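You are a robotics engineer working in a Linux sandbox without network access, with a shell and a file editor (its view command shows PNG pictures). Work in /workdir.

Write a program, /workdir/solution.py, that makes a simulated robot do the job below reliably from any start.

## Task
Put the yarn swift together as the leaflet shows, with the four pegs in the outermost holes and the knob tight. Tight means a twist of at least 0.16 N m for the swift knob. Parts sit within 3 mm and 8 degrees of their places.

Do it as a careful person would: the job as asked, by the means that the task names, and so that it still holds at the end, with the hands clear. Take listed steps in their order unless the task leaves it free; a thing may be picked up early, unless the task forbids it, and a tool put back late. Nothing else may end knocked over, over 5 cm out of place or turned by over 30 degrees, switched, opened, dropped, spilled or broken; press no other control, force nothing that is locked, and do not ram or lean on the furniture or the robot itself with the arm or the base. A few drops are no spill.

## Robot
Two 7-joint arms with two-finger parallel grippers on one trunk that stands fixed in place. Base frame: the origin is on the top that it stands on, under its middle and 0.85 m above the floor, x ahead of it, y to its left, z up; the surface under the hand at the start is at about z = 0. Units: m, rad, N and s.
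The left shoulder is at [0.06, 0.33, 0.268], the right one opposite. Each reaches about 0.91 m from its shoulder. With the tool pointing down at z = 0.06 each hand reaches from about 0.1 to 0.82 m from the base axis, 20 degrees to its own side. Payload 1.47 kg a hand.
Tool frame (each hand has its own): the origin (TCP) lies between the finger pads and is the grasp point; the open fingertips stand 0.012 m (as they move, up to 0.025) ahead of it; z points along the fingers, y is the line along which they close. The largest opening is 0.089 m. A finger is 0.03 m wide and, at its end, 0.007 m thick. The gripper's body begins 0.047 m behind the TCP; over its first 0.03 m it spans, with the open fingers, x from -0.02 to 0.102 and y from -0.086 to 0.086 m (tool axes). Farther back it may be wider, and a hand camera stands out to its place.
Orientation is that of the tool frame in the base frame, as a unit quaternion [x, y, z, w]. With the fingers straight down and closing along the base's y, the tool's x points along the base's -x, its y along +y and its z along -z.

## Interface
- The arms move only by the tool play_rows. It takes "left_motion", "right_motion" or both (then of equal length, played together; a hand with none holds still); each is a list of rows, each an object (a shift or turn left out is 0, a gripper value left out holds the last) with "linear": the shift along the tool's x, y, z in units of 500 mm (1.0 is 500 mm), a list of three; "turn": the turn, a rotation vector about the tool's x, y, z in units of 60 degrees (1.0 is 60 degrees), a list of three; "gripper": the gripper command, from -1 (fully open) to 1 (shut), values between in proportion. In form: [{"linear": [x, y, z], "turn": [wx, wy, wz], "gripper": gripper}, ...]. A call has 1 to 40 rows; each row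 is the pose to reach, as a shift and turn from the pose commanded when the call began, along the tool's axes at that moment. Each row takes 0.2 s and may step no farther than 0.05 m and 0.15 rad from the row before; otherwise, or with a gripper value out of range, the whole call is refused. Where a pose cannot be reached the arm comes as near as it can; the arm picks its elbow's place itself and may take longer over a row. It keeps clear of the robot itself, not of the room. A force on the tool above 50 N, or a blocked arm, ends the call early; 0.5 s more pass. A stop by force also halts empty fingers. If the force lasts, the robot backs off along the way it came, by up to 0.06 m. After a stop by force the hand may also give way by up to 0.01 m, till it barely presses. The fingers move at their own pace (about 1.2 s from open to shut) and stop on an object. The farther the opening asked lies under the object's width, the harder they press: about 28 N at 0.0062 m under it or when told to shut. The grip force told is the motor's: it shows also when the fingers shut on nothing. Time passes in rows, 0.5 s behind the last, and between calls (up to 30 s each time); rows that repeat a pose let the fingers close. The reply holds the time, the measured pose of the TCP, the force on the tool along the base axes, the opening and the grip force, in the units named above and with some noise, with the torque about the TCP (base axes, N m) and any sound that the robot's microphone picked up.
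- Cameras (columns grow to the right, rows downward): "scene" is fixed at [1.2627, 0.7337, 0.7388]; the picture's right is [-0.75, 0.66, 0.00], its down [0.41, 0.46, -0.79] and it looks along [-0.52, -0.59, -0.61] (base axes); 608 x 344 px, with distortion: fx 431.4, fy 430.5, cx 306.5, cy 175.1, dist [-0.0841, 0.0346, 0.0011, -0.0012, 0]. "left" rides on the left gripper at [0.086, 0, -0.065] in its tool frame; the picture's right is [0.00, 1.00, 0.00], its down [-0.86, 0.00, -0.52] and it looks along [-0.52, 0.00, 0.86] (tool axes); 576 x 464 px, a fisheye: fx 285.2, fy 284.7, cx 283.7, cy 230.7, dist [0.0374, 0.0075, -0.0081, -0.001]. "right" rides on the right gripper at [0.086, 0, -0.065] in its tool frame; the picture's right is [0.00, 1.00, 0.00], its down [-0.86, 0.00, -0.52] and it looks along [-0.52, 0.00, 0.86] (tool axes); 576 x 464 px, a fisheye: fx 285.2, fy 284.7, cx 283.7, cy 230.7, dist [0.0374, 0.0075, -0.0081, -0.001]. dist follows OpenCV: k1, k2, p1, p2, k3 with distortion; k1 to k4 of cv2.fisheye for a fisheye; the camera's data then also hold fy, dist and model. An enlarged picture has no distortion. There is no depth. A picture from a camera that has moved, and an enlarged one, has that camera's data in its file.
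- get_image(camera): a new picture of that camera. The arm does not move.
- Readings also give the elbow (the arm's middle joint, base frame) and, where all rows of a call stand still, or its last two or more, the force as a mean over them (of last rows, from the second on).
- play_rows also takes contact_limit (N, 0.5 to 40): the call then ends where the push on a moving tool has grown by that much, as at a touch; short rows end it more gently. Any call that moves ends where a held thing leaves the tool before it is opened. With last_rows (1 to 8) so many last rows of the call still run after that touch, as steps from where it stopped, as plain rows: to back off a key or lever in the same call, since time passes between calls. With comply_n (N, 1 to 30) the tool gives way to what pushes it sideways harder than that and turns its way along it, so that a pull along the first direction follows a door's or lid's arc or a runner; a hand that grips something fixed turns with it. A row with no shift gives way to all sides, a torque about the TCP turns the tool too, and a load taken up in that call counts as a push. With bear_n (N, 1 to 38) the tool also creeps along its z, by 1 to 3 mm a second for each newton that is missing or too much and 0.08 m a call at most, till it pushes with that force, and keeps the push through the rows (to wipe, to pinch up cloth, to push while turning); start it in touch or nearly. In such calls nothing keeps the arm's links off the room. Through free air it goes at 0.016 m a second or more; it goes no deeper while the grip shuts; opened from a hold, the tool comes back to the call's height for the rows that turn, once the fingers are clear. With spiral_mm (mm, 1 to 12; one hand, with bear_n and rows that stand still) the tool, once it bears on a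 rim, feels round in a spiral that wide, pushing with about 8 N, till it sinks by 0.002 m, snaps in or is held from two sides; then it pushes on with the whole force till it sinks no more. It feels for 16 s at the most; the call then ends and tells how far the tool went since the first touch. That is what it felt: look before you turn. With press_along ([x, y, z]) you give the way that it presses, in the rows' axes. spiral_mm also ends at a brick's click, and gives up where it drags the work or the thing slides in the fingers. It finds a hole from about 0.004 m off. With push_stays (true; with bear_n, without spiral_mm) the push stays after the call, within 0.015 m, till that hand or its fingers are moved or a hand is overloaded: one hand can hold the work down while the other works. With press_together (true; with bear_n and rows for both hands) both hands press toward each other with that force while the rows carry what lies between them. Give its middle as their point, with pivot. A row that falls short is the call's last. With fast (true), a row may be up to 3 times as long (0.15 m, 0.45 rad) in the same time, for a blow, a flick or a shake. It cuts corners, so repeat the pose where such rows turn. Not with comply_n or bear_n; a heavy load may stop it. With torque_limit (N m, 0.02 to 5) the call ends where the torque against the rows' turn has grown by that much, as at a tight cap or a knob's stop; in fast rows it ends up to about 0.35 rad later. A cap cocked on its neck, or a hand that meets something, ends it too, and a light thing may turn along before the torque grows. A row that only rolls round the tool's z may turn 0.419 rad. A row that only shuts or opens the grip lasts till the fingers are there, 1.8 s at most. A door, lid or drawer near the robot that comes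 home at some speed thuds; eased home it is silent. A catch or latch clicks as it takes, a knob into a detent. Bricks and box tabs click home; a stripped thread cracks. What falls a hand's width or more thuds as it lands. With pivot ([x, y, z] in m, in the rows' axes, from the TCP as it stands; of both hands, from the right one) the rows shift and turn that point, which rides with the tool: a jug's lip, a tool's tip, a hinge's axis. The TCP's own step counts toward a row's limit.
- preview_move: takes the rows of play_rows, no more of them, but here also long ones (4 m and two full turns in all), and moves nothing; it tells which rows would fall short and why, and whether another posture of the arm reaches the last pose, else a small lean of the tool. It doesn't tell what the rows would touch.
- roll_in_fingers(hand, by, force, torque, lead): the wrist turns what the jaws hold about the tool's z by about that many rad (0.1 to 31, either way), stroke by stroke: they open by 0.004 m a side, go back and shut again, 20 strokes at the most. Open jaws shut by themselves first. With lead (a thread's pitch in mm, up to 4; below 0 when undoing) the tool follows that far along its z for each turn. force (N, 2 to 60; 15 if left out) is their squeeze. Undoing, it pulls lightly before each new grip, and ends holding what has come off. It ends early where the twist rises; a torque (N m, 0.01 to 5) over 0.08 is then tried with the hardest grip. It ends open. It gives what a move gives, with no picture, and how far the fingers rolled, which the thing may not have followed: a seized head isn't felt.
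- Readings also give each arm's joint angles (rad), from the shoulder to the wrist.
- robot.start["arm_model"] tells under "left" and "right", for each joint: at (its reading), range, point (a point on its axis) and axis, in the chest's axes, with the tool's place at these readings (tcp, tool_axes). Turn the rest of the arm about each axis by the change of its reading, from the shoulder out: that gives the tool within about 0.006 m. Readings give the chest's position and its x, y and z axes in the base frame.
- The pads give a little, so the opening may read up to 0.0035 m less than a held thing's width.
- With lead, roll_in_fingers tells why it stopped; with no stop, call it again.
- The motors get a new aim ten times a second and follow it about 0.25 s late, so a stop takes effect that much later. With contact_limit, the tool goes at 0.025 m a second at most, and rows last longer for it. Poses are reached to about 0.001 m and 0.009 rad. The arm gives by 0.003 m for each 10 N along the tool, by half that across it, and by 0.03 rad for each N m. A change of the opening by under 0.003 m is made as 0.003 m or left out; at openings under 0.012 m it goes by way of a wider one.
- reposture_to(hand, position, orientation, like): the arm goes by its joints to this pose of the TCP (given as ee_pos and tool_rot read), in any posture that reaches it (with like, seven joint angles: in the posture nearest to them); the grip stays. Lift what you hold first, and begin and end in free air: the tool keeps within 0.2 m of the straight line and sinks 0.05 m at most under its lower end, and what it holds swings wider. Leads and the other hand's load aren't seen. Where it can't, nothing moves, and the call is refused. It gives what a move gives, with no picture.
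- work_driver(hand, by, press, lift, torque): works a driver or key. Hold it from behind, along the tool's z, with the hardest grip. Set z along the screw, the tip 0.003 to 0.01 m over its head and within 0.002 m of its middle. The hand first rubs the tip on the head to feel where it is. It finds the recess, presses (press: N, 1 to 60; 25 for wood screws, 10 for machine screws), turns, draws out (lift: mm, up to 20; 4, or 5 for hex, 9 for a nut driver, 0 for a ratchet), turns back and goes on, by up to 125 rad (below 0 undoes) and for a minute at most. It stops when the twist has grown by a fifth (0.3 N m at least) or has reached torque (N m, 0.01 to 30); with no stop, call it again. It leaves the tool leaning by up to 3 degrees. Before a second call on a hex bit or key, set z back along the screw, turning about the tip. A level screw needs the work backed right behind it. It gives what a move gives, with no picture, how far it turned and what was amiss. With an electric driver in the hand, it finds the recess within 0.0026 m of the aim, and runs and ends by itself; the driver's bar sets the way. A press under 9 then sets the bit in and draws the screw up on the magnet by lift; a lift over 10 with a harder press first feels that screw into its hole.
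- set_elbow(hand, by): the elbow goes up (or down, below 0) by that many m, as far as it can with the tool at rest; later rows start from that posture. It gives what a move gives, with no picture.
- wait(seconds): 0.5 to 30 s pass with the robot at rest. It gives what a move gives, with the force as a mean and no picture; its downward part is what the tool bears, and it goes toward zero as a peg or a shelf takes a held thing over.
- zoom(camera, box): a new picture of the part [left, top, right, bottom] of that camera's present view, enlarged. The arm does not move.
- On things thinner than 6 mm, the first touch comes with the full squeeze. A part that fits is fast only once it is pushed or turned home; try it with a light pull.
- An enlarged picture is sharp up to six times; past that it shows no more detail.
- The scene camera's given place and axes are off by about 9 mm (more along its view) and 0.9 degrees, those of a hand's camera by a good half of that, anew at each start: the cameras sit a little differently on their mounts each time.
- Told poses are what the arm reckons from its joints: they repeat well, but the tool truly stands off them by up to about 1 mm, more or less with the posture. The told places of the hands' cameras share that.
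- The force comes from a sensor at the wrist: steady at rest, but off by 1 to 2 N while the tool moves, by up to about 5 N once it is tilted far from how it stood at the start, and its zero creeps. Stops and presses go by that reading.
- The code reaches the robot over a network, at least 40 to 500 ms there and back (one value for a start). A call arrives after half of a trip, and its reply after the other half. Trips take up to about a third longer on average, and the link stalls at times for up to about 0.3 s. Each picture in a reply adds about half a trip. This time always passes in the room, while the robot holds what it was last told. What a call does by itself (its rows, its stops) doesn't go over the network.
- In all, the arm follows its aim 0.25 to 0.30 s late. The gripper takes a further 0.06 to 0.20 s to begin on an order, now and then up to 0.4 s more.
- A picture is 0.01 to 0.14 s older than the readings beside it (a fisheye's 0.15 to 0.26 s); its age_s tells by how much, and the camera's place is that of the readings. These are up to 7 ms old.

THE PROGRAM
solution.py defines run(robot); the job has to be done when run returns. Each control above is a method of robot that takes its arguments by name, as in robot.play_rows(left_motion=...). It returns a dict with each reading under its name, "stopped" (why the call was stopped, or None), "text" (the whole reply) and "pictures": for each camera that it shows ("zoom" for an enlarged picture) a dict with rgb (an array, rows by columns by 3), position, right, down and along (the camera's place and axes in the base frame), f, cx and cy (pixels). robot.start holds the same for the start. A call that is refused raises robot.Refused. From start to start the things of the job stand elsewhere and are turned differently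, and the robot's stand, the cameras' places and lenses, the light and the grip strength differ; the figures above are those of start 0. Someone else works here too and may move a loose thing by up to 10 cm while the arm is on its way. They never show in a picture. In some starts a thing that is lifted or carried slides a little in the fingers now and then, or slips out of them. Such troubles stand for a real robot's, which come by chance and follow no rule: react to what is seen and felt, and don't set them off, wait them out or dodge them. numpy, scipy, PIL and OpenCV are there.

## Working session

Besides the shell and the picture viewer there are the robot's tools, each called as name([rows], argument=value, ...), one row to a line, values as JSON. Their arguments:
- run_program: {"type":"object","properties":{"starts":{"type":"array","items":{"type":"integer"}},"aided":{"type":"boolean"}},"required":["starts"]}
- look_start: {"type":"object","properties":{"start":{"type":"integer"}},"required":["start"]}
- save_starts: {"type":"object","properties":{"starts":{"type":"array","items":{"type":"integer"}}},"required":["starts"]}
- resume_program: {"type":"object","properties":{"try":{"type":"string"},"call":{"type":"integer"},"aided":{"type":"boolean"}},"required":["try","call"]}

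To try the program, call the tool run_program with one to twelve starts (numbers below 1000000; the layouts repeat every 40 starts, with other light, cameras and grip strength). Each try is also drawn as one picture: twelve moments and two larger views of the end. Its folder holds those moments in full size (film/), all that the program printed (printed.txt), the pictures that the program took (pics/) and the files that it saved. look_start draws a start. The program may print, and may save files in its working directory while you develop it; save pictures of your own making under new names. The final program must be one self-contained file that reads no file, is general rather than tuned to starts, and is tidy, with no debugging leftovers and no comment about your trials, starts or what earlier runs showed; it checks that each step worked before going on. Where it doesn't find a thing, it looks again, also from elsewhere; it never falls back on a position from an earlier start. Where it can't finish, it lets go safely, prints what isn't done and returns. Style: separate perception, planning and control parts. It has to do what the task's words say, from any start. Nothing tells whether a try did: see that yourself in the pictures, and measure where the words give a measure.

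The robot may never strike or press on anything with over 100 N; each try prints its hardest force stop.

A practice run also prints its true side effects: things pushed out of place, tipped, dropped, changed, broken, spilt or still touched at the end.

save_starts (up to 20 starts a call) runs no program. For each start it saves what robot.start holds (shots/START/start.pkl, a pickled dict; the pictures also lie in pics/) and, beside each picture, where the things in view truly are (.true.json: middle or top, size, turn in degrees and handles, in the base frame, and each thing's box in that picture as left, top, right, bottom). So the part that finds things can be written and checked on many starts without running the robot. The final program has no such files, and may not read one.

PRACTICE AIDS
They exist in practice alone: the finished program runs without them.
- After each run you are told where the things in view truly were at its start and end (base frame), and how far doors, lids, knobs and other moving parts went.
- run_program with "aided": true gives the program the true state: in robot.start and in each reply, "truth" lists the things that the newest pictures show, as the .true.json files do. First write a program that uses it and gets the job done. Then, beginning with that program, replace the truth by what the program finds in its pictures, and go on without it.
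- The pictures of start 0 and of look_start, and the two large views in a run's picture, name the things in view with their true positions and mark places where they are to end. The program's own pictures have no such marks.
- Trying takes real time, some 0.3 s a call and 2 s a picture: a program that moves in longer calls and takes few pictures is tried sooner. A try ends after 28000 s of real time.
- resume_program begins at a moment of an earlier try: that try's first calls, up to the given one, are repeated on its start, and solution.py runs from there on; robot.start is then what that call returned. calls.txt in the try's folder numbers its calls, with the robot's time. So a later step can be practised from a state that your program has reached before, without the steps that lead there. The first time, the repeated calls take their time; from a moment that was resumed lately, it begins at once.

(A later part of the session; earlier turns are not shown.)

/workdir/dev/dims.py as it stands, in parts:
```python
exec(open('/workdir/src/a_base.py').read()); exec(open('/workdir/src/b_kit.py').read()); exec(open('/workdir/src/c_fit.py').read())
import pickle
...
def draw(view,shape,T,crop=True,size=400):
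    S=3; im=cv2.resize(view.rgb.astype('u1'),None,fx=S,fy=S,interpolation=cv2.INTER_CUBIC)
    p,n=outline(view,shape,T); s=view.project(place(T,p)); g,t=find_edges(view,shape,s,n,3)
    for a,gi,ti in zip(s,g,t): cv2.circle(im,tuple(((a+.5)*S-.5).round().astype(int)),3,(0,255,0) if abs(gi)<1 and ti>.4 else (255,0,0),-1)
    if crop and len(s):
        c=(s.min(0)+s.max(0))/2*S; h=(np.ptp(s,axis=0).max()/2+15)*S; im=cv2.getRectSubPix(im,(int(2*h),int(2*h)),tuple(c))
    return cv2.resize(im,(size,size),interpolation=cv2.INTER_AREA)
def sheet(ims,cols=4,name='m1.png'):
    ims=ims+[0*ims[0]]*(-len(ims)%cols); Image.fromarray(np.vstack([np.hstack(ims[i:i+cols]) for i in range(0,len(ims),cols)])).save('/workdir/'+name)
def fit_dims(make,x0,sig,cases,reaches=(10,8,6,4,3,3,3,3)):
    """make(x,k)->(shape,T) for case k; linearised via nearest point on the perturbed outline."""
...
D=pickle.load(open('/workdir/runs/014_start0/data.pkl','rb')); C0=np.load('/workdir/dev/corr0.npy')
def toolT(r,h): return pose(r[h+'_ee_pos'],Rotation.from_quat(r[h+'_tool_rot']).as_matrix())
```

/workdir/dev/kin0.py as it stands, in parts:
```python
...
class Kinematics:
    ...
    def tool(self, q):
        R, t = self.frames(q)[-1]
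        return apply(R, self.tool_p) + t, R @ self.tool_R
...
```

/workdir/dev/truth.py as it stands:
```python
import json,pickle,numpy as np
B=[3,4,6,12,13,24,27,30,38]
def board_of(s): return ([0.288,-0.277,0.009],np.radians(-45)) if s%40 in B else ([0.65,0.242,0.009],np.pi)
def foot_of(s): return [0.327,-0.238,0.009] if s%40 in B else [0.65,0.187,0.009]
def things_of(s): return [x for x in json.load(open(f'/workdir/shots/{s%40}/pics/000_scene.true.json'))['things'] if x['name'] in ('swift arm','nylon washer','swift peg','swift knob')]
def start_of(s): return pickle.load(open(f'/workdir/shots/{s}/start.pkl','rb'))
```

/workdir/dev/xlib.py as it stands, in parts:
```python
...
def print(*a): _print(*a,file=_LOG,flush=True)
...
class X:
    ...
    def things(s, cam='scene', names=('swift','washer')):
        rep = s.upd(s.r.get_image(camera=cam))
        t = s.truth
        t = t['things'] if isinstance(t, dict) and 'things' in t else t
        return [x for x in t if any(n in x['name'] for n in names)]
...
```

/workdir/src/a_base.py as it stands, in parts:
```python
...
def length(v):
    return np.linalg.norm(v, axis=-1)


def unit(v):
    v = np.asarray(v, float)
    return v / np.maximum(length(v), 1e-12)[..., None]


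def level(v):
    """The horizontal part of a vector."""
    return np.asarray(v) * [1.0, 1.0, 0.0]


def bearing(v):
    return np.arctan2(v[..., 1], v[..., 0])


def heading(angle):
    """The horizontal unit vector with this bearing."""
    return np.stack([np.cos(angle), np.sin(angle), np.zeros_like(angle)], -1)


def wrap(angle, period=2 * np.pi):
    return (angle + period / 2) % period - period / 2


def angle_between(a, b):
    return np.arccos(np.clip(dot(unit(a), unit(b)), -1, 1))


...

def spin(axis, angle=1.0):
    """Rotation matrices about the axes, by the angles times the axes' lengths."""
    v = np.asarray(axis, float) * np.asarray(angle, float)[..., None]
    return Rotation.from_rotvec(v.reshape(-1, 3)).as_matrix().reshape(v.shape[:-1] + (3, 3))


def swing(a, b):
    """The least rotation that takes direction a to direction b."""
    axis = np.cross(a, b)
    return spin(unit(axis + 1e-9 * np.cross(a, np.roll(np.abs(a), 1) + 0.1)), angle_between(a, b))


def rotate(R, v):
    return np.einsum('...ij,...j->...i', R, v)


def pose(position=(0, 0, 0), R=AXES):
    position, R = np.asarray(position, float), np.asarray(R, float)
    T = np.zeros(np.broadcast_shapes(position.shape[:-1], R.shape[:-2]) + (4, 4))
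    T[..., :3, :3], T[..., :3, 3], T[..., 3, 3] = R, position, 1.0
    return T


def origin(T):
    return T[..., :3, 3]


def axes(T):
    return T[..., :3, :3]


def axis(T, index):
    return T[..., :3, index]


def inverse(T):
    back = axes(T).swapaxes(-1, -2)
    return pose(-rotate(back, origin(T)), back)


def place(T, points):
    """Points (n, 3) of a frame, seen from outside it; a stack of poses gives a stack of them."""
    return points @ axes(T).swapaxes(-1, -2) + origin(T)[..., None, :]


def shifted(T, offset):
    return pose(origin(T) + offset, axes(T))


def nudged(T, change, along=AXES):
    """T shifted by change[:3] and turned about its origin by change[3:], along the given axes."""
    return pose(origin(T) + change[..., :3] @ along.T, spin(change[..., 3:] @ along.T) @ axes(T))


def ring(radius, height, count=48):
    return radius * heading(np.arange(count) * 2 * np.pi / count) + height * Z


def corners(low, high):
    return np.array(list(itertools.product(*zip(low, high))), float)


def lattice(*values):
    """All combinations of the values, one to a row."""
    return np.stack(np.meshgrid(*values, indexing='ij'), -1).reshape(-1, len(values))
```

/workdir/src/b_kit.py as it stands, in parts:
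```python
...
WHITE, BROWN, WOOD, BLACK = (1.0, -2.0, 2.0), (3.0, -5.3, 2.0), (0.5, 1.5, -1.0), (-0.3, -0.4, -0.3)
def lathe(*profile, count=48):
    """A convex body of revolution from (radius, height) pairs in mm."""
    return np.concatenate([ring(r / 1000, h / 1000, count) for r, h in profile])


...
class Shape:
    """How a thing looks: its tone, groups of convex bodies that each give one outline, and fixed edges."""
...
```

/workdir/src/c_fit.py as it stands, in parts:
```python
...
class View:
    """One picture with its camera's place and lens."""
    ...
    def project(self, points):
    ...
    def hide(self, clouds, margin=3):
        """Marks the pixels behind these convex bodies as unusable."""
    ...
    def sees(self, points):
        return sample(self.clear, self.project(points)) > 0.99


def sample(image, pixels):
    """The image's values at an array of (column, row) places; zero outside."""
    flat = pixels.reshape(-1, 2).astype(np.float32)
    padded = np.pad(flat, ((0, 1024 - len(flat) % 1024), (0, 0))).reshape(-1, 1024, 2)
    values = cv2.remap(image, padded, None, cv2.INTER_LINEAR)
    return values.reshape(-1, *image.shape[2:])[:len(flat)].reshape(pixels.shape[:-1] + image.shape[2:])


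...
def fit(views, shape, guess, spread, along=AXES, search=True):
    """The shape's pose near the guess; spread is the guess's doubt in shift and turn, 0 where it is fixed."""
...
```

View /workdir/m1.png

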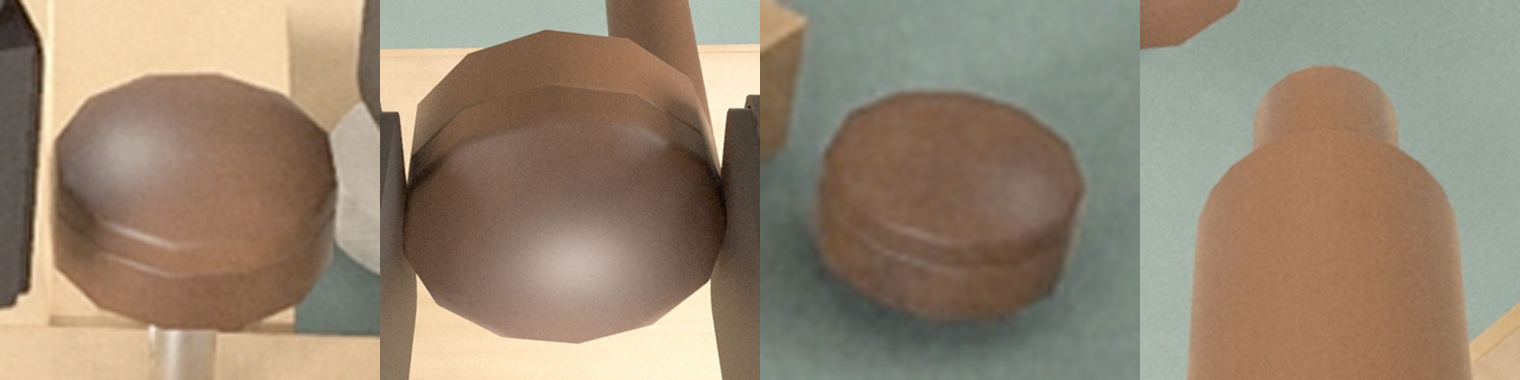

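```bash
cd /workdir && cat >> dev/dims.py <<'E'
import json
def load_pic(path):
    c=json.load(open(path+'.json')); c['rgb']=np.array(Image.open(path+'.png').convert('RGB')); return c
def vec(C): return np.r_[origin(C)*1000,np.degrees(Rotation.from_matrix(axes(C)).as_rotvec())]
def corr(x): x=np.array(x,float); return pose(x[:3]/1000,spin(np.radians(x[3:6])))
E
cat runs/012_start0/pics/079_zoom.json | tr -d ' \n'; echo; cat > /tmp/t5.py <<'E'
exec(open('/workdir/dev/dims.py').read())
C=corr([-0.8,-5.2,0.15,0.15,-0.14,0.62]); ims=[]
def knob(x): return Shape(BROWN,[[lathe((x[0],x[1]),(x[2],x[3]),(x[4],11.5),count=12)]])
P=[load_pic('runs/012_start0/pics/079_zoom')]
vs=[View(D[i]['pic'],C) for i in (18,19)]+[View(p,C) for p in P]
k0=[17,-6,17,10.5,14]
def bestfit(v,p,sp): return max((fit([v],knob(k0),pose(p,spin(Z,a)),sp) for a in np.radians([0,10,20])),key=lambda f:f.support)
T=[bestfit(v,[.407,.237,.0205],[.002,.002,0,0,0,.1]).pose for v in vs[:2]]
v=vs[2]; tool=View(P[0]).pose@inverse(pose([.086,0,-.0643],np.array([[0,1,0],[-.8565,0,-.516],[-.516,0,.8565]]).T))
f=bestfit(v,place(tool,np.array([[0,0,.014]]))[0],[.003,.003,.003,0,0,.1]); T.append(f.pose); print(f.support,vec(inverse(tool)@f.pose))
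def mk(x,k):
    d=x[5+4*k:9+4*k]; return knob(x),nudged(T[k],np.r_[d[:3]/1e3,0,0,np.radians(d[3])])
x,s,r=fit_dims(mk,np.r_[k0,[0]*12],[1,2,1,2,2]+[1,1,.1,3]*2+[2,2,2,3],vs,(16,12,8,6,4,4,3)); print('knob',x,s[:5],r,[origin(mk(x,k)[1])*1000 for k in (0,1)]); ims+=[draw(vs[k],*mk(x,k)) for k in (0,1,2)]
def peg(x): return Shape(BROWN,[[lathe((x[0],0),(x[1],89),(3.1,96)),lathe((x[2],0),(x[2],-17+x[3]),(x[2]-x[3],-17))]])
P=[load_pic('runs/010_start0/pics/067_zoom')]; v=View(P[0],C); tool=View(P[0]).pose@inverse(pose([.086,0,-.0643],np.array([[0,1,0],[-.8565,0,-.516],[-.516,0,.8565]]).T))
f=fit([v],peg([8.45,8.45,5,1]),tool@pose([0,0,.075],spin(X,np.pi)),[.002,.001,.006,0,.03,0],axes(tool)); print(f.support,vec(inverse(tool)@f.pose))
mk=lambda x,k:(peg(x),nudged(f.pose,np.r_[x[4:7]/1e3,0,np.radians(x[7]),0],axes(tool)))
x,s,r=fit_dims(mk,np.r_[8.45,8.45,5,1,0,0,0,0],[.05,.05,1,1,1,1,3,1],[v]); print('peg',x,s,r); ims+=[draw(v,*mk(x,0))]
sheet(ims)
E
python3 /tmp/t5.py
```

```text
{"position":[0.4056,0.3231,0.2638],"right":[1.0,-0.0016,0.0037],"down":[-0.0033,-0.8555,0.5177],"along":[0.0023,-0.5177,-0.8555],"f":1062.0,"cx":278.1,"cy":-4.9,"age_s":0.185}
0.5103517340965275 [  -4.01    0.33   31.4  -137.82 -115.42   -0.08]
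knob [16.81 -2.82 16.74  8.92 15.45 -0.34  0.46 -0.09 -7.4   0.11 -0.79  0.08 -2.26 -0.2   5.48  5.13 -3.95] [0.02 0.22 0.02 0.22 0.1 ] [0.16 0.14 0.45] [array([406.95, 235.92,  20.41]), array([406.63, 237.57,  20.58])]
1.0 [ -1.     0.39  82.81 179.99   0.     1.37]
peg [ 8.45  8.45  5.14  1.87 -0.1   0.    0.6   0.2 ] [0.04 0.05 0.07 0.35 0.45 0.01 0.71 0.63] [0.26]
```

View /workdir/m1.png

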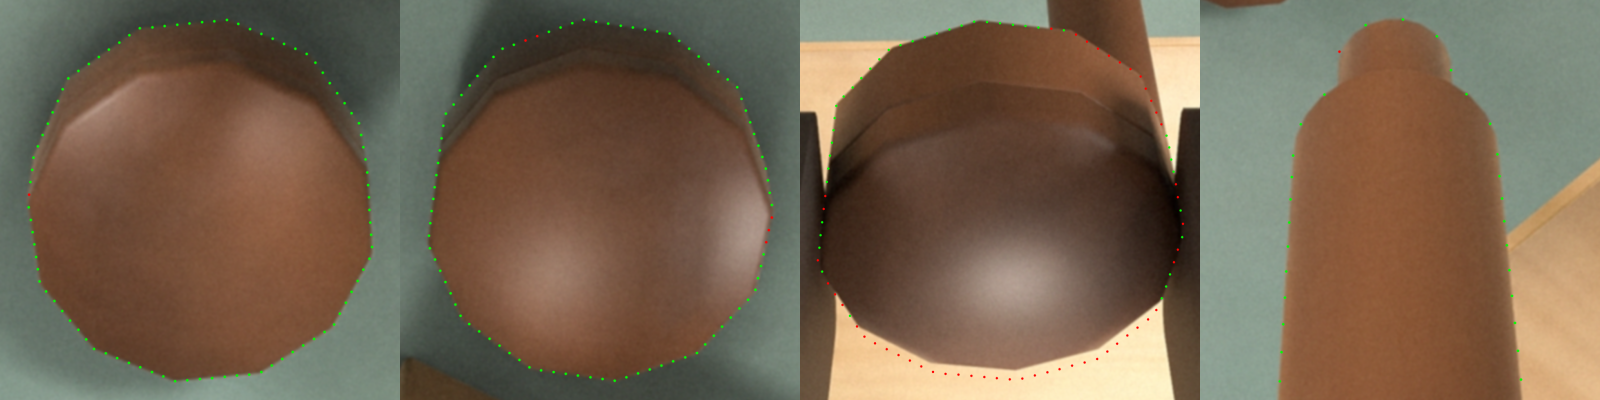

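```bash
cd /workdir && sed -i 's/^k0=.*/k0=[16.8,-2.8,16.8,9.5,15.5]/; s/\[.003,.003,.003,0,0,.1\]/[.003,.001,.004,0,0,.1]/' /tmp/t5.py && sed -i 's/^sheet(ims)//' /tmp/t5.py && cat >> /tmp/t5.py <<'E'
exec(open('/workdir/dev/truth.py').read())
ims=ims[2:3]
for s in (8,25):
    k=[x for x in things_of(s) if 'knob' in x['name']][0]; print(k); st=start_of(s); v=View(st['pictures']['left']); u=v.project(np.array(k['centre']))
    ims.append(cv2.resize(cv2.getRectSubPix(st['pictures']['left']['rgb'],(70,70),tuple(u)),(400,400),interpolation=cv2.INTER_CUBIC))
a=np.array(Image.open('runs/003_start0/pics/004_zoom.png').convert('RGB')); a=np.array(Image.open('runs/003_start0/pics/005_zoom.png').convert('RGB')); ims.append(cv2.resize(a[20:200,60:240],(400,400),interpolation=cv2.INTER_CUBIC))
sheet(ims)
E
python3 /tmp/t5.py
```

```text
0.8054503298816226 [  -0.07    0.09   28.27 -131.76 -122.29   -0.1 ]
knob [16.68 -1.07 16.57 10.69 16.    0.47 -0.5  -0.1  -0.37 -0.34  0.55  0.09 -0.72  0.01  2.38  1.17  1.31] [0.02 0.1  0.02 0.1  0.1 ] [0.15 0.12 0.26] [array([407.48, 235.41,  20.4 ]), array([406.25, 238.21,  20.59])]
1.0 [ -1.     0.39  82.81 179.99   0.     1.37]
peg [ 8.45  8.45  5.14  1.87 -0.1   0.    0.6   0.2 ] [0.04 0.05 0.07 0.35 0.45 0.01 0.71 0.63] [0.26]
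{'name': 'swift knob', 'centre': [0.417, 0.107, 0.016], 'size': [0.034, 0.034, 0.023], 'yaw': 40.0, 'tilt': 38, 'foot_top_z': [-0.008, 0.039], 'box': [330, 145, 340, 154]}
{'name': 'swift knob', 'centre': [0.359, 0.108, 0.016], 'size': [0.034, 0.034, 0.023], 'yaw': 105.0, 'tilt': 43, 'foot_top_z': [-0.006, 0.038], 'box': [377, 122, 389, 131]}
```

View /workdir/m1.png

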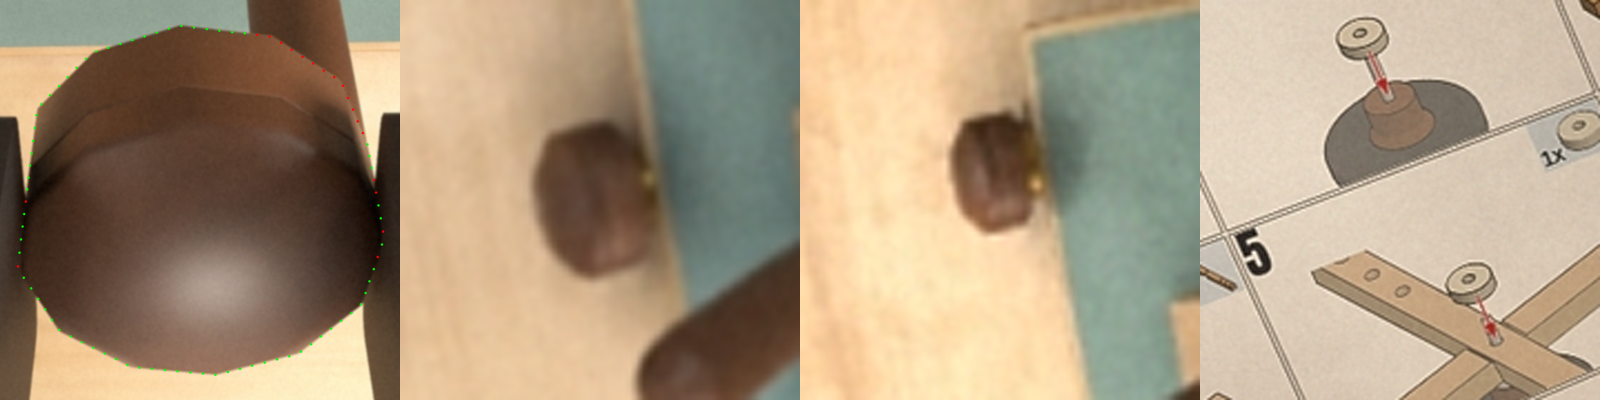

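```bash
cd /workdir && grep -n -i -A6 "knob" dev/e7.py | cut -c1-200 | head -14; cat > /tmp/t5.py <<'E'
exec(open('/workdir/dev/dims.py').read())
C=corr([-0.8,-5.2,0.15,0.15,-0.14,0.62]); ims=[]
def knob(x): return Shape(BROWN,[[lathe((x[0],x[1]),(x[2],x[3]),(x[4],x[5]),count=12)]])
P=[load_pic('runs/012_start0/pics/079_zoom'),load_pic('runs/012_start0/pics/074_zoom'),load_pic('runs/013_start0/pics/106_zoom')]
vs=[View(D[i]['pic'],C) for i in (18,19)]+[View(p,C) for p in P[:2]]+[View(P[2])]
k0=[16.7,-3.3,16.6,8,15.5,9.5]
def bestfit(v,p,sp): return max((fit([v],knob(k0),pose(p,spin(Z,a)),sp) for a in np.radians([0,10,20])),key=lambda f:f.support)
T=[bestfit(v,[.407,.237,.0205],[.002,.002,0,0,0,.1]).pose for v in vs[:2]]
v=vs[2]; tool=View(P[0]).pose@inverse(pose([.086,0,-.0643],np.array([[0,1,0],[-.8565,0,-.516],[-.516,0,.8565]]).T))
f=bestfit(v,place(tool,np.array([[0,0,.025]]))[0],[.003,.001,.004,0,0,.1]); T.append(f.pose)
T.append(bestfit(vs[3],[.407,.237,.0205],[.002,.002,0,0,0,.1]).pose)
v=vs[4]; ray=axes(v.pose)@np.r_[(np.array([291,188])-v.centre)/v.focal,1]; T.append(bestfit(v,origin(v.pose)+ray*(0.106-v.pose[2,3])/ray[2],[.003,.003,.003,0,0,.1]).pose)
for k in (0,1,3): T[k][:2,3]=[.4068,.2368]
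def mk(x,k):
    d=x[6+4*k:10+4*k]; return knob(x),nudged(T[k],np.r_[d[:3]/1e3,0,0,np.radians(d[3])])
x,s,r=fit_dims(mk,np.r_[k0,[0]*20],[1,2,1,2,2,2]+[.1,.1,.1,3]*2+[2,2,2,3]+[.2,.2,.1,3]+[20,20,20,3],vs,(16,12,8,6,4,4,3,3)); print('knob',x,s[:6],r,vec(inverse(tool)@mk(x,2)[1])); sheet([draw(vs[k],*mk(x,k),size=300) for k in range(5)],5)
E
python3 /tmp/t5.py
```

```text
33:    print('KNOB')
34-    w=[0.407,0.237]; R = toolR(270); x.travel(h, at(w,0.2), R); x.zoom_at(h, at(w,0.02), 40); x.move(h, at(w,0.038), R, step=0.02, hold=2,contact_limit=8); x.grip(h,0)
35:    x.go(h, at(w,0.2), R); x.zoom_at(h, at(w,0.18), 70); R=toolR(180); x.travel(h, at(F,0.2), R); x.move(h, at(F,0.145), R, hold=2); x.show(h, ('knob',))
36-    robot.zoom(camera='scene',box=[310,150,380,200])
37:    x.step(h,[0,0,-0.03], n=20, contact_limit=5); x.show(h, ('knob',))
knob [16.94 -4.55 16.86  7.42 16.25  8.28 -0.36 -0.38 -0.13 -6.68  0.2   0.14  0.06 -5.38 -0.02 -1.56 -0.51  0.79  0.34 -0.04  0.06  0.48  0.73  0.57  1.35 -5.16] [0.02 0.17 0.02 0.16 0.1  0.18] [0.14 0.13 0.23 0.15 0.11] [   0.83    0.11   25.15 -160.    -81.93    0.01]
```

View /workdir/m1.png

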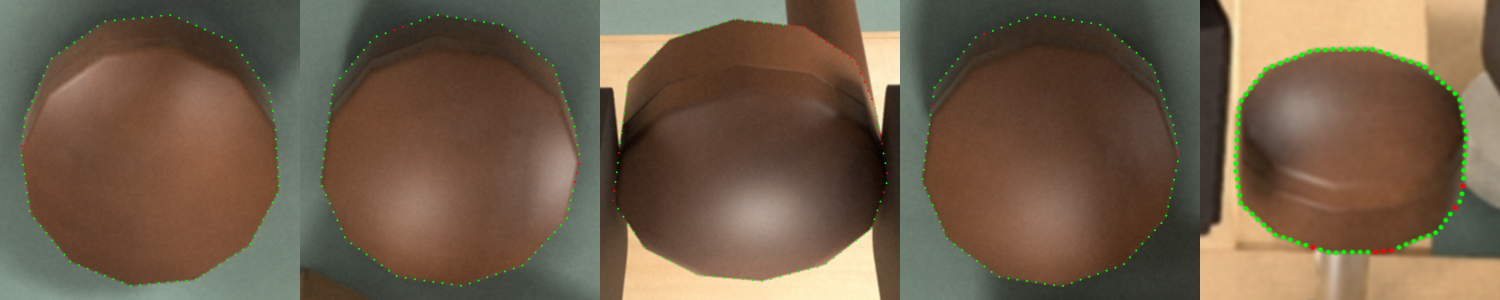

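```bash
cd /workdir
python3 - <<'E'
import re
s=open('/workdir/src/a_base.py').read()
old=s[s.index("def spin("):s.index("def swing(")]
new='''def spin(axis, angle=1.0):
    """Rotation matrices about the axes, by the angles times the axes' lengths."""
    turn = (length(axis) * np.asarray(angle, float))[..., None, None]
    cross = np.cross(AXES, unit(axis)[..., None, :])
    return AXES + np.sin(turn) * cross + (1 - np.cos(turn)) * (cross @ cross)


'''
s=s.replace(old,new)
old=s[s.index("def swing("):s.index("def rotate(")]
new='''def swing(a, b):
    """The least rotation that takes direction a to direction b."""
    return spin(unit(np.cross(a, b)), angle_between(a, b))


'''
s=s.replace(old,new)
open('/workdir/src/a_base.py','w').write(s)
exec(s)
v=np.random.randn(5,3); print(np.abs(spin(v)-Rotation.from_rotvec(v).as_matrix()).max())
# finger template in tool mm, with the mean offset to the told tool frame folded in
a1,t1,dt,dp,ap,sp,ab,tb,db,af,df=[15.79,6.82,-2.3,2.4,14.52,-0.09,7.5,13.91,12.06,16.07,40.66]; h=44.4; tip=(-0.0296+np.sqrt(0.055**2-(0.0444-0.009)**2))*1000
seg=[((a1,h+t1,tip-5),(a1,h+t1,tip-17)),((a1-1,h+2.8,tip+dt),(a1-1,h+6.2,tip+dt)),((11,h+sp,tip-dp),(-11,h+sp,tip-dp)),((-ap,h+sp,tip-6),(-ap,h+sp,tip-36)),((ab,h+tb,tip-14),(ab,h+tb,tip-38)),((-af,h+2.6,tip-df),(-af,h+5,tip-df))]
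M=pose([.086,0,-.0643],np.array([[0,1,0],[-.8565,0,-.516],[-.516,0,.8565]]).T); d=pose(np.array([0,1.25,-0.25])/1000,spin(X,np.radians(.38)))
G=M@inverse(d)@inverse(M)
for a,b in seg: print(np.round(place(G,np.array([a,b])/1000)*1000,2).tolist())
E
cat > src/b_kit.py <<'E'


# ======================================================================================
# The kit and the gripper: dimensions and shapes
# ======================================================================================

BOARD_SIZE = np.array([0.66, 0.25, 0.009])
RACK_HEIGHT, RACK_WIDTH, RACK_OVERHANG = 0.022, 0.04, 0.025
HUB_TOP, SPINDLE_TOP = 0.045, 0.098             # above the foot's sole
WASHER_HEIGHT, ARM_HEIGHT, KNOB_HEIGHT = 0.010, 0.020, 0.023
HOLES = np.array([0.110, 0.145, 0.180])         # from an arm's middle, on both sides
PEG_LENGTH, TENON = 0.113, 0.017
KNOB_SEAT = 0.0045                              # how far the knob sinks on the spindle before the thread
THREAD_LEAD = 1.25                              # mm

FULL_OPENING = 0.0889
PAD_HALF_WIDTH, PAD_INSET, PAD_LENGTH = 0.014, 0.002, 0.037

# Weights on log red, green and blue under which a material stands out from its surroundings.
WHITE, BROWN, WOOD = (1.0, -2.0, 2.0), (3.0, -5.3, 2.0), (0.5, 1.5, -1.0)
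BLACK, TEAL = (-0.3, -0.4, -0.3), (-2.0, 2.0, 0.0)


def mm(*values):
    return np.array(values[0] if len(values) == 1 else values, float) / 1000


def lathe(*profile, count=48):
    """A convex body of revolution from (radius, height) pairs in mm."""
    return np.concatenate([ring(*mm(pair), count) for pair in profile])


def straight_edge(a, b, outward, face=(0, 0, 0), count=8):
    """Rows of point, tangent, direction out of the material, and normal of the face that shows the edge."""
    points = a + (b - a) * (np.arange(count)[:, None] + 0.5) / count
    return np.stack(np.broadcast_arrays(points, unit(b - a), np.array(outward, float), np.array(face, float)), 1)


def hole_edge(centre, radius, face, count=20):
    spokes = ring(1.0, 0.0, count)
    return np.stack(np.broadcast_arrays(centre + radius * spokes, np.cross(Z, spokes), -spokes, face), 1)


@dataclass(eq=False)
class Shape:
    """How a thing looks: its tone, groups of convex bodies that each give one outline, and fixed edges."""
    tone: tuple
    bodies: list = field(default_factory=list)
    edges: np.ndarray = field(default_factory=lambda: np.zeros((0, 4, 3)))


@dataclass(eq=False)
class Solid:
    """A box, or a cylinder about its z, that takes up room."""
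    pose: np.ndarray
    half: np.ndarray
    round: bool = False

    def distance(self, points, margin=0.0):
        """Signed distance to the points, with the solid widened (not heightened) by the margin."""
        x, y, z = np.moveaxis(np.abs((points - origin(self.pose)) @ axes(self.pose)), -1, 0)
        x, y = (np.hypot(x, y), -1.0) if self.round else (x, y)
        x, y, z = x - self.half[0] - margin, y - self.half[1] - margin, z - self.half[2]
        outside = np.sqrt(np.maximum(x, 0) ** 2 + np.maximum(y, 0) ** 2 + np.maximum(z, 0) ** 2)
        return outside + np.minimum(np.maximum(np.maximum(x, y), z), 0)

    def hull(self):
        if self.round:
            return place(self.pose, np.concatenate([ring(self.half[0], s * self.half[2], 16) for s in (1, -1)]))
        along = np.linspace(-1, 1, 21)
        return place(self.pose, lattice(along, [-1, 1], [-1, 1]) * self.half)


def cylinder(radius, bottom, top):
    return Solid(pose(mm(0, 0, (bottom + top) / 2)), mm(radius, radius, (top - bottom) / 2), True)


@dataclass(eq=False)
class Kind:
    """A kind of part. Its frame has z up as the part sits in the finished swift."""
    name: str
    shape: Shape
    solids: list
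    probes: np.ndarray              # pairs of points, one on the part and one beside it
    height: float
    width: float = 0.0              # between the pads
    grip_span: tuple = (0, 0)       # the heights between which the pads can hold it
    leans: tuple = (0,)             # degrees by which the tool may lean from its axis
    sides: int = 0                  # turns about z that leave it unchanged; 0 for any


def spokes(inner, outer, count=12):
    return np.stack([lathe(inner, count=count), lathe(outer, count=count)], 1)


def arm_kind(name, notch):
    """An arm with its notch up (1) or down (-1)."""
    edges, probes = [], []
    for face in (1, -1):
        z, gap = 10 * face, 18 * (face == notch)
        edges.append(hole_edge(mm(0, 0, 0 if gap else z), 0.0046, face * Z))
        for end in (1, -1):
            edges += [hole_edge(end * r * X + mm(0, 0, z), 0.0053, face * Z) for r in HOLES]
            edges += [straight_edge(mm(end * gap, y, z), mm(end * 200, y, z), y * Y / 15, face * Z, 30) for y in (15, -15)]
            edges.append(straight_edge(mm(end * 200, -15, z), mm(end * 200, 15, z), end * X, face * Z, 6))
    for x in np.concatenate([HOLES, -HOLES]):
        probes.append(spokes((10, 10), (0, 10), 4) + x * X)
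    return Kind(name, Shape(WOOD, edges=np.concatenate(edges)), [Solid(pose(), mm(200, 15, 10))], np.concatenate(probes),
                ARM_HEIGHT, 0.030, (-0.007, 0.0) if notch > 0 else (0.001, 0.010), (0, -8, 8, -15, 15), sides=2)


FOOT = Kind('foot', Shape(BROWN, [[lathe((57.6, 0), (57.6, 13.5), count=64)],
                                  [lathe((24, 18.3), (19, 26.3)), lathe((19, 26.3), (19, 44.5), (18.5, 45))]]),
            [cylinder(58, 0, 17), cylinder(22, 0, 45), cylinder(4, 0, 98)],
            np.concatenate([spokes((50, 14), (68, 5)), spokes((14, 35), (42, 16), 6)]), 0.0)
WASHER = Kind('washer', Shape(WHITE, [[lathe((16.6, -5), (16.97, -4.6), (16.97, 4.6), (16.6, 5))]],
                              np.concatenate([hole_edge(mm(0, 0, 5 * s), 0.00462, s * Z) for s in (1, -1)])),
              [cylinder(17, -5, 5)], spokes((11, 5), (24, 0)), WASHER_HEIGHT, 0.034, (-0.004, 0.005), (0, -8, 8, -15, 15))
KNOB = Kind('knob', Shape(BROWN, [[lathe((16.95, -4.5), (16.9, 7.4), (16.25, 8.3), (2, 11.3), count=12)]]),
            [cylinder(17, -11.5, 11.5)], spokes((10, 5), (24, 0)), KNOB_HEIGHT, 0.033, (-0.008, 0.008),
            (0, -12, 12, -25, 25, -40, 40), sides=12)
PEG = Kind('peg', Shape(BROWN, [[lathe((8.45, -39.5), (8.45, 49), (7.2, 52), (3.1, 56.5)),
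                                 lathe((5, -39.5), (5, -55.3), (3.8, -56.5))]]),
           [cylinder(8.5, -56.5, 56.5)], np.concatenate([spokes((2, z), (15, z), 4) for z in (5, 45, -30, 25, -12)]),
           PEG_LENGTH, 0.017, (0.018, 0.049), (0, -12, 12, -24, 24, -35, 35, -46, 46))
LOWER_ARM, UPPER_ARM = arm_kind('arm with the notch up', 1), arm_kind('arm with the notch down', -1)
HOLE = Kind('hole', Shape(WOOD), [], spokes((10, 0), (0, 0), 8), 0.0)

FELT = Shape(TEAL, edges=np.concatenate(
    [straight_edge(mm(-326, y, 0), mm(326, y, 0), y * Y / 121, count=40) for y in (121, -121)] +
    [straight_edge(mm(x, -121, 0), mm(x, 121, 0), x * X / 326, count=24) for x in (326, -326)]))


@dataclass(eq=False)
class Thing:
    kind: Kind
    pose: np.ndarray

    def solids(self):
        return [Solid(self.pose @ s.pose, s.half, s.round) for s in self.kind.solids]


def fingertip(opening):
    """How far the fingertips stand ahead of the TCP."""
    return np.sqrt(0.055 ** 2 - (opening / 2 - 0.009) ** 2) - 0.0303


def finger_spheres(opening):
    """Rows of x, y, z and radius that cover both fingers and their links, in the tool frame."""
    s, tip = 500 * opening, 1000 * fingertip(opening)
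    pivot, elbow = np.array([0, s + 11, tip - 46, 9]), np.array([0, 46 + 0.72 * s, -38 - 0.5 * s, 9])
    finger = np.concatenate([
        lattice([-12.5, -6, 0, 6, 12.5], [s + 3.5], tip - np.array([3.5, 11, 19, 28, 38]), [3.5]),
        lattice([-3.5, 3.5], [s + 9.5], tip - np.array([16, 26, 36]), [5]),
        np.linspace(pivot, elbow, 5), np.linspace(elbow, [0, 45, -78, 10], 4)[1:],
        np.linspace(pivot, [0, 20, -62, 15], 4)[1:]])
    return np.concatenate([finger, finger * [1, -1, 1, 1]]) / 1000


PALM_SPHERES = np.concatenate([
    lattice([-12, 4, 21], np.linspace(-44, 44, 7), [-55], [8]), lattice([4], [-30, 0, 30], [-74], [25]),
    lattice([0], [-22, 22], [-100], [33]), lattice([0], [-14, 14], [-128], [40]), [[0, 5, -165, 48]],
    lattice([-44], [-7, 7], [-96, -110], [15]),
    [[84, 0, -83, 16], [95, 0, -77, 15], [99, 0, -90, 16], [70, 0, -99, 18], [50, 0, -110, 20]]]) / 1000


def gripper_hulls(opening):
    """Convex pieces of the gripper as its own camera sees them, in the tool frame."""
    s, tip = 500 * opening, 1000 * fingertip(opening)
    finger = [corners((-16, s, tip - 41), (16, s + 7, tip)), corners((-9, s + 5, tip - 50), (9, s + 15, tip - 10)),
              np.concatenate([corners((-16, s + 2, tip - 55), (16, s + 22, tip - 37)), corners((-16, 8, -70), (16, 90, -55))])]
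    return [mm(piece * [1, side, 1]) for piece in finger for side in (1, -1)] + [mm(corners((-20, -55, -70), (30, 55, -46)))]


def open_finger_shape(side):
    """The silhouette of one fully open finger, which the hand's camera is set by."""
    edges = [((16.3, 51.2, 8.1), (16.4, 51.2, -3.9), Y, 14), ((15.3, 47.2, 10.8), (15.3, 50.6, 10.8), Z, 10),
             ((11.5, 44.3, 10.7), (-10.5, 44.3, 10.6), -Y, 18), ((-14.0, 44.3, 6.9), (-13.8, 44.3, -23.1), -Y, 24),
             ((8.1, 58.3, -0.9), (8.2, 58.3, -24.9), Y, 22), ((-15.3, 47.0, -27.7), (-15.3, 49.4, -27.7), -X, 8)]
    return np.concatenate([straight_edge(mm(a), mm(b), outward, count=count) for a, b, outward, count in edges]) * [1, side, 1]


OPEN_FINGERS = Shape(BLACK, edges=np.concatenate([open_finger_shape(side) for side in (1, -1)]))
E
```

```text
2.220446049250313e-16
[[16.26, 51.22, 7.88], [16.34, 51.22, -4.12]]
[[15.24, 47.2, 10.57], [15.24, 50.6, 10.57]]
[[11.46, 44.31, 10.45], [-10.54, 44.31, 10.3]]
[[-14.04, 44.31, 6.68], [-13.84, 44.31, -23.32]]
[[8.03, 58.31, -1.17], [8.19, 58.31, -25.17]]
[[-15.36, 47.0, -27.98], [-15.36, 49.4, -27.98]]
```

```bash
cd /workdir && python3 - <<'E'
s=open('src/b_kit.py').read()
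old=s[s.index("    edges = [((16.3, 51.2"):s.index("    return np.concatenate([straight_edge(mm(a)")]
new='''    edges = [((16.26, 51.22, 7.88), (16.34, 51.22, -4.12), Y, 14), ((15.24, 47.2, 10.57), (15.24, 50.6, 10.57), Z, 10),
             ((11.46, 44.31, 10.45), (-10.54, 44.31, 10.3), -Y, 18), ((-14.04, 44.31, 6.68), (-13.84, 44.31, -23.32), -Y, 24),
             ((8.03, 58.31, -1.17), (8.19, 58.31, -25.17), Y, 22), ((-15.36, 47, -27.98), (-15.36, 49.4, -27.98), -X, 8)]
'''
open('src/b_kit.py','w').write(s.replace(old,new))
E
cat > src/d_find.py <<'E'


# ======================================================================================
# Perception: finding the kit
# ======================================================================================

SEARCH_MARGIN = 0.14        # how far round the board loose parts are looked for
GOOD_SUPPORT = 0.6


@dataclass(eq=False)
class Scene:
    """What is known of the table: the board (its pose is that of its top), the racks and the things."""
    board: np.ndarray
    racks: list = field(default_factory=list)
    things: list = field(default_factory=list)

    def ground(self):
        table = Solid(shifted(self.board, -(BOARD_SIZE[2] + 0.05) * Z), np.array([2.0, 2.0, 0.05]))
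        return [table, Solid(shifted(self.board, -BOARD_SIZE[2] / 2 * Z), BOARD_SIZE / 2)]

    def solids(self, without=()):
        """Everything that stands above the ground."""
        return self.racks + [s for thing in self.things if thing not in without for s in thing.solids()]

    def off_board(self, points):
        """How far the points lie outside the board's edge; below zero over it."""
        return Solid(self.board, np.array([*BOARD_SIZE[:2] / 2, 9.0])).distance(points)

    def ground_height(self, points):
        return self.board[2, 3] - BOARD_SIZE[2] * (self.off_board(points) > 0)

    def top_height(self, points, without=()):
        """The height at which something let down at these points would come to rest."""
        height = self.ground_height(points)
        for solid in self.solids(without):
            if solid.half[0] > 0.012:
                over = solid.distance(level(points) + solid.pose[2, 3] * Z) < 0
                height = np.maximum(height, over * (solid.pose[2, 3] + solid.half[2]))
        return height

    def spots(self, step, margin):
        """A grid of points over the board and round it."""
        reach = BOARD_SIZE[:2] / 2 + margin
        return place(self.board, lattice(np.arange(-reach[0], reach[0], step), np.arange(-reach[1], reach[1], step), [0.0]))


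def mount_correction(views, tool):
    """How the camera truly sits against its told place, from pictures of the open fingers; None if unclear."""
    found = fit(views, OPEN_FINGERS, tool, [0.006] * 3 + [0.012] * 3)
    if found.support < 0.7:
        return None
    told = views[0].pose
    return inverse(told) @ tool @ inverse(found.pose) @ told


def find_board(views):
    """The pose of the board, to a few cm, from the patch of felt in any of the pictures; None if there is none."""
    step, size = 0.01, 241
    grid = lattice(*[(np.arange(size) - size // 2) * step] * 2, [BOARD_SIZE[2]])
    votes, seen = np.zeros(len(grid)), np.full(len(grid), 0.3)
    for view in views:
        red, green, blue = sample(view.log, view.project(grid)).T
        felt = (green - red > 0.03) & (green - red < 0.35) & (green - blue > -0.04) & (green - blue < 0.22) & (green > 4.1)
        weight = view.sees(grid) * (length(grid - origin(view.pose)) < 1.8) * (length(grid) < 1.15)
        votes, seen = votes + felt * weight, seen + weight
    evidence = np.float32(np.sqrt(votes / seen)).reshape(size, size)
    long, wide = np.rint(BOARD_SIZE[:2] / step).astype(int) | 1
    best, board = 0.15, None
    for angle in np.radians(np.arange(0, 180, 3)):
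        turned = sample(evidence, (grid @ spin(Z, angle).T)[:, 1::-1] / step + size // 2).reshape(size, size)
        inside, around = cv2.blur(turned, (wide, long)), cv2.blur(turned, (wide + 12, long + 12))
        score = (2 * inside - 1.75 * around).ravel()
        if score.max() > best:
            best, board = score.max(), pose(spin(Z, angle) @ grid[score.argmax()], spin(Z, angle))
    return board


def likeness(kind, views, poses, probes=slice(None)):
    """From -1 to 1 for each pose: whether the part's tone is there and not beside it, over the views that show it."""
    points = place(poses, kind.probes[probes].reshape(-1, 3))
    total, seen = np.zeros(len(poses)), np.full(len(poses), 0.15)
    for view in views:
        pixels = view.project(points)
        tone, clear = sample(view.log @ np.float32(kind.shape.tone), pixels), sample(view.clear, pixels).mean(1)
        weight = (clear > 0.9) * np.minimum(0.45 / length(origin(poses) - origin(view.pose)), 1) ** 3
        total, seen = total + weight * np.tanh((tone[:, ::2] - tone[:, 1::2]) / 0.25).mean(1), seen + weight
    return total / seen


def likely_poses(kind, views, poses, count, apart):
    """The best few of the poses, no two of them nearer than `apart`."""
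    if len(poses) > 3000:
        poses = poses[np.argsort(-likeness(kind, views, poses, slice(0, 12, 3)))[:3000]]
    scores, best = likeness(kind, views, poses), []
    while len(best) < count and scores.max(initial=0) > 0.25:
        best.append(poses[scores.argmax()])
        scores[length(level(origin(poses) - origin(best[-1]))) < apart] = 0
    return best


def resting_spots(scene, without):
    """Points on the ground and on top of things where a loose part could lie."""
    spots = level(scene.spots(0.005, SEARCH_MARGIN))
    ground, top = scene.ground_height(spots), scene.top_height(spots, without)
    return np.concatenate([spots + ground[:, None] * Z, (spots + top[:, None] * Z)[top > ground]])


def arm_guesses(views, spots):
    """Arm poses that would put two of its holes on two dark dots."""
    dots = np.array([origin(T) for T in likely_poses(HOLE, views, pose(spots + ARM_HEIGHT * Z), 60, 0.015)])
    guesses = [shifted(pose(a - ARM_HEIGHT / 2 * Z, spin(Z, bearing(b - a))), -inner * unit(b - a))
               for a, b in itertools.permutations(dots, 2) for inner, outer in itertools.combinations([*-HOLES[::-1], *HOLES], 2)
               if abs(length(b - a) - (outer - inner)) < 0.006 and abs(a[2] - b[2]) < 0.002]
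    return np.reshape(guesses, (-1, 4, 4))


def guesses(kind, views, scene, without=()):
    """Rough poses at which a part of this kind may be, the likeliest first."""
    spots = resting_spots(scene, without)
    if kind in (LOWER_ARM, UPPER_ARM):
        return likely_poses(kind, views, arm_guesses(views, spots), 4, 0.02)
    if kind is not PEG:
        return likely_poses(kind, views, pose(spots + kind.height / 2 * Z), 2 if kind is FOOT else 6, 0.025)
    over_board = spots[(scene.off_board(spots) < 0) & (spots[:, 2] < scene.board[2, 3] + 0.001)]
    return likely_poses(kind, views, pose(over_board + (RACK_HEIGHT + PEG_LENGTH / 2 - TENON) * Z), 8, 0.02)


def lying_peg_guesses(views, scene, without=()):
    spots = resting_spots(scene, without)[::2] + PEG.width / 2 * Z
    darkest = sum(sample(v.log @ np.float32(BROWN), v.project(spots)) * v.sees(spots) for v in views)
    spots = spots[np.argsort(-darkest / (0.3 + sum(v.sees(spots) for v in views)))[:1500]]
    turns = spin(Z, np.radians(np.arange(0, 360, 10))) @ spin(Y, np.pi / 2)
    return likely_poses(PEG, views, pose(spots[:, None], turns).reshape(-1, 4, 4), 6, 0.03)


def settle_pose(kind, views, guess, doubt=0.004):
    """The best fit near the guess: upright if that explains the outline, else however the part is tipped."""
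    tipped = angle_between(axis(guess, 2), Z) > 0.1
    turn = {2: 0.02, 12: 0.2}.get(kind.sides, 0)
    if not tipped:
        upright = pose(origin(guess), swing(axis(guess, 2), Z) @ axes(guess))
        best = fit(views, kind.shape, upright, [doubt, doubt, 0.001, 0, 0, turn])
        if best.support > 0.88 or kind is FOOT:
            return best
    tip = {WASHER: 0.3, KNOB: 0.3, PEG: 0.08}.get(kind, 0.04)
    starts = [guess]
    if kind in (WASHER, KNOB) and not tipped:
        starts = [pose(origin(guess), spin(heading(a), 0.55) @ axes(guess)) for a in np.arange(5) * 0.4 * np.pi]
    elif kind is PEG and axis(guess, 2)[2] < 0.5:
        starts.append(guess @ pose(-0.008 * Z, spin(X, np.pi)))
    loose = max((fit(views, kind.shape, T, [doubt, doubt, max(doubt, 0.008 * (kind is PEG)), tip, tip, turn], axes(T))
                 for T in starts), key=lambda found: found.support)
    return loose if tipped or loose.support > best.support + 0.08 else best


def find(kind, views, scene, count, without=(), rough=None):
    """Up to `count` fits of parts of this kind that are not among the scene's other things."""
    found = []
    for guess in guesses(kind, views, scene, without) if rough is None else rough:
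        taken = [t.pose for t in scene.things if t not in without and t.kind is kind] + [f.pose for f in found]
        inside = [s.distance(origin(guess)) for t in scene.things if t not in without for s in t.solids()]
        if min(inside, default=1) > 0 and all(length(origin(T) - origin(guess)) > 0.015 for T in taken):
            result = settle_pose(kind, views, guess)
            if result.support > GOOD_SUPPORT:
                found.append(result)
        if sum(f.support > 0.8 for f in found) == count:
            break
    return sorted(found, key=lambda f: -f.support)[:count]


def notch_is_up(views, T):
    """Whether the arm's middle hole shows on the floor of a notch rather than on its top face."""
    trust = []
    for depth in (0.0, ARM_HEIGHT / 2):
        hole = Shape(WOOD, edges=hole_edge((ARM_HEIGHT / 2 - depth) * Z, 0.0046, Z))
        trust.append(sum(fit([view], hole, T, [1e-4, 1e-4, 0, 0, 0, 0], search=False).support for view in views))
    return trust[1] > trust[0]


def racks_under(pegs, board):
    """The racks' solids, from the pegs that stand in them."""
    racks = []
    for a, b in itertools.combinations_with_replacement([origin(peg.pose) for peg in pegs], 2):
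        if length(a - b) < 0.1:
            middle = level(a + b) / 2 + (board[2, 3] + RACK_HEIGHT / 2) * Z
            half = np.array([length(a - b) + 2 * RACK_OVERHANG, RACK_WIDTH, RACK_HEIGHT]) / 2
            racks.append((Solid(pose(middle, axes(board)), half), length(a - b)))
    pairs = [rack for rack, span in racks if span > 0]
    return pairs + [rack for rack, span in racks if span == 0 and all(p.distance(origin(rack.pose)) > 0 for p in pairs)]
E
cat > dev/lib.py <<'E'
import glob as _g
for _f in sorted(_g.glob('/workdir/src/*.py')): exec(compile(open(_f).read(),_f,'exec'))
exec('\n'.join(open('/workdir/dev/dims.py').read().split('\n')[1:])); exec(open('/workdir/dev/truth.py').read())
import time
E
cat > /tmp/t6.py <<'E'
exec(open('/workdir/dev/lib.py').read())
for s in range(40):
    st=start_of(s); t0=time.time(); V=[View(st['pictures']['scene'])]
    for h in ('left','right'):
        T=toolT(st,h); C=mount_correction([View(st['pictures'][h])],T)
        V.append(View(st['pictures'][h],np.eye(4) if C is None else C).hide([place(T,c) for c in gripper_hulls(.0888)]))
        if C is None: print('nocal',h,end=' ')
    p,yaw=board_of(s); o=[]
    for b in (find_board(V[:1]),find_board(V)):
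        o.append('none' if b is None else '%.0f/%.0f'%(length(origin(b)-p)*1000,np.degrees(wrap(bearing(axis(b,0))-yaw,np.pi))))
    print(s,*o,end=' | ')
print(time.time()-t0)
E
python3 /tmp/t6.py
```

```text
0 2/0 2/0 | 1 2/0 2/0 | 2 20/0 2/0 | 3 16/0 16/0 | 4 320/42 12/0 | 5 16/0 10/0 | 6 51/0 41/0 | 7 25/3 10/0 | 8 55/0 28/3 | 9 13/0 13/0 | 10 30/0 10/0 | 11 21/3 10/0 | 12 353/54 13/0 | 13 30/0 10/0 | 14 23/0 10/0 | 15 11/3 2/0 | 16 32/3 22/0 | 17 10/0 2/0 | 18 24/0 16/0 | 19 16/0 16/0 | 20 22/0 12/0 | 21 13/0 13/0 | 22 22/0 13/0 | 23 21/3 10/0 | 24 332/45 2/0 | 25 10/0 10/0 | 26 16/0 16/0 | 27 15/0 12/0 | 28 10/0 10/0 | 29 12/0 2/0 | 30 10/0 10/0 | 31 30/0 16/0 | 32 10/0 10/0 | 33 16/0 10/0 | 34 2/0 2/0 | 35 8/0 8/0 | 36 8/0 8/0 | 37 8/3 10/0 | 38 27/0 22/0 | 39 30/0 21/3 | 0.41273021697998047
```

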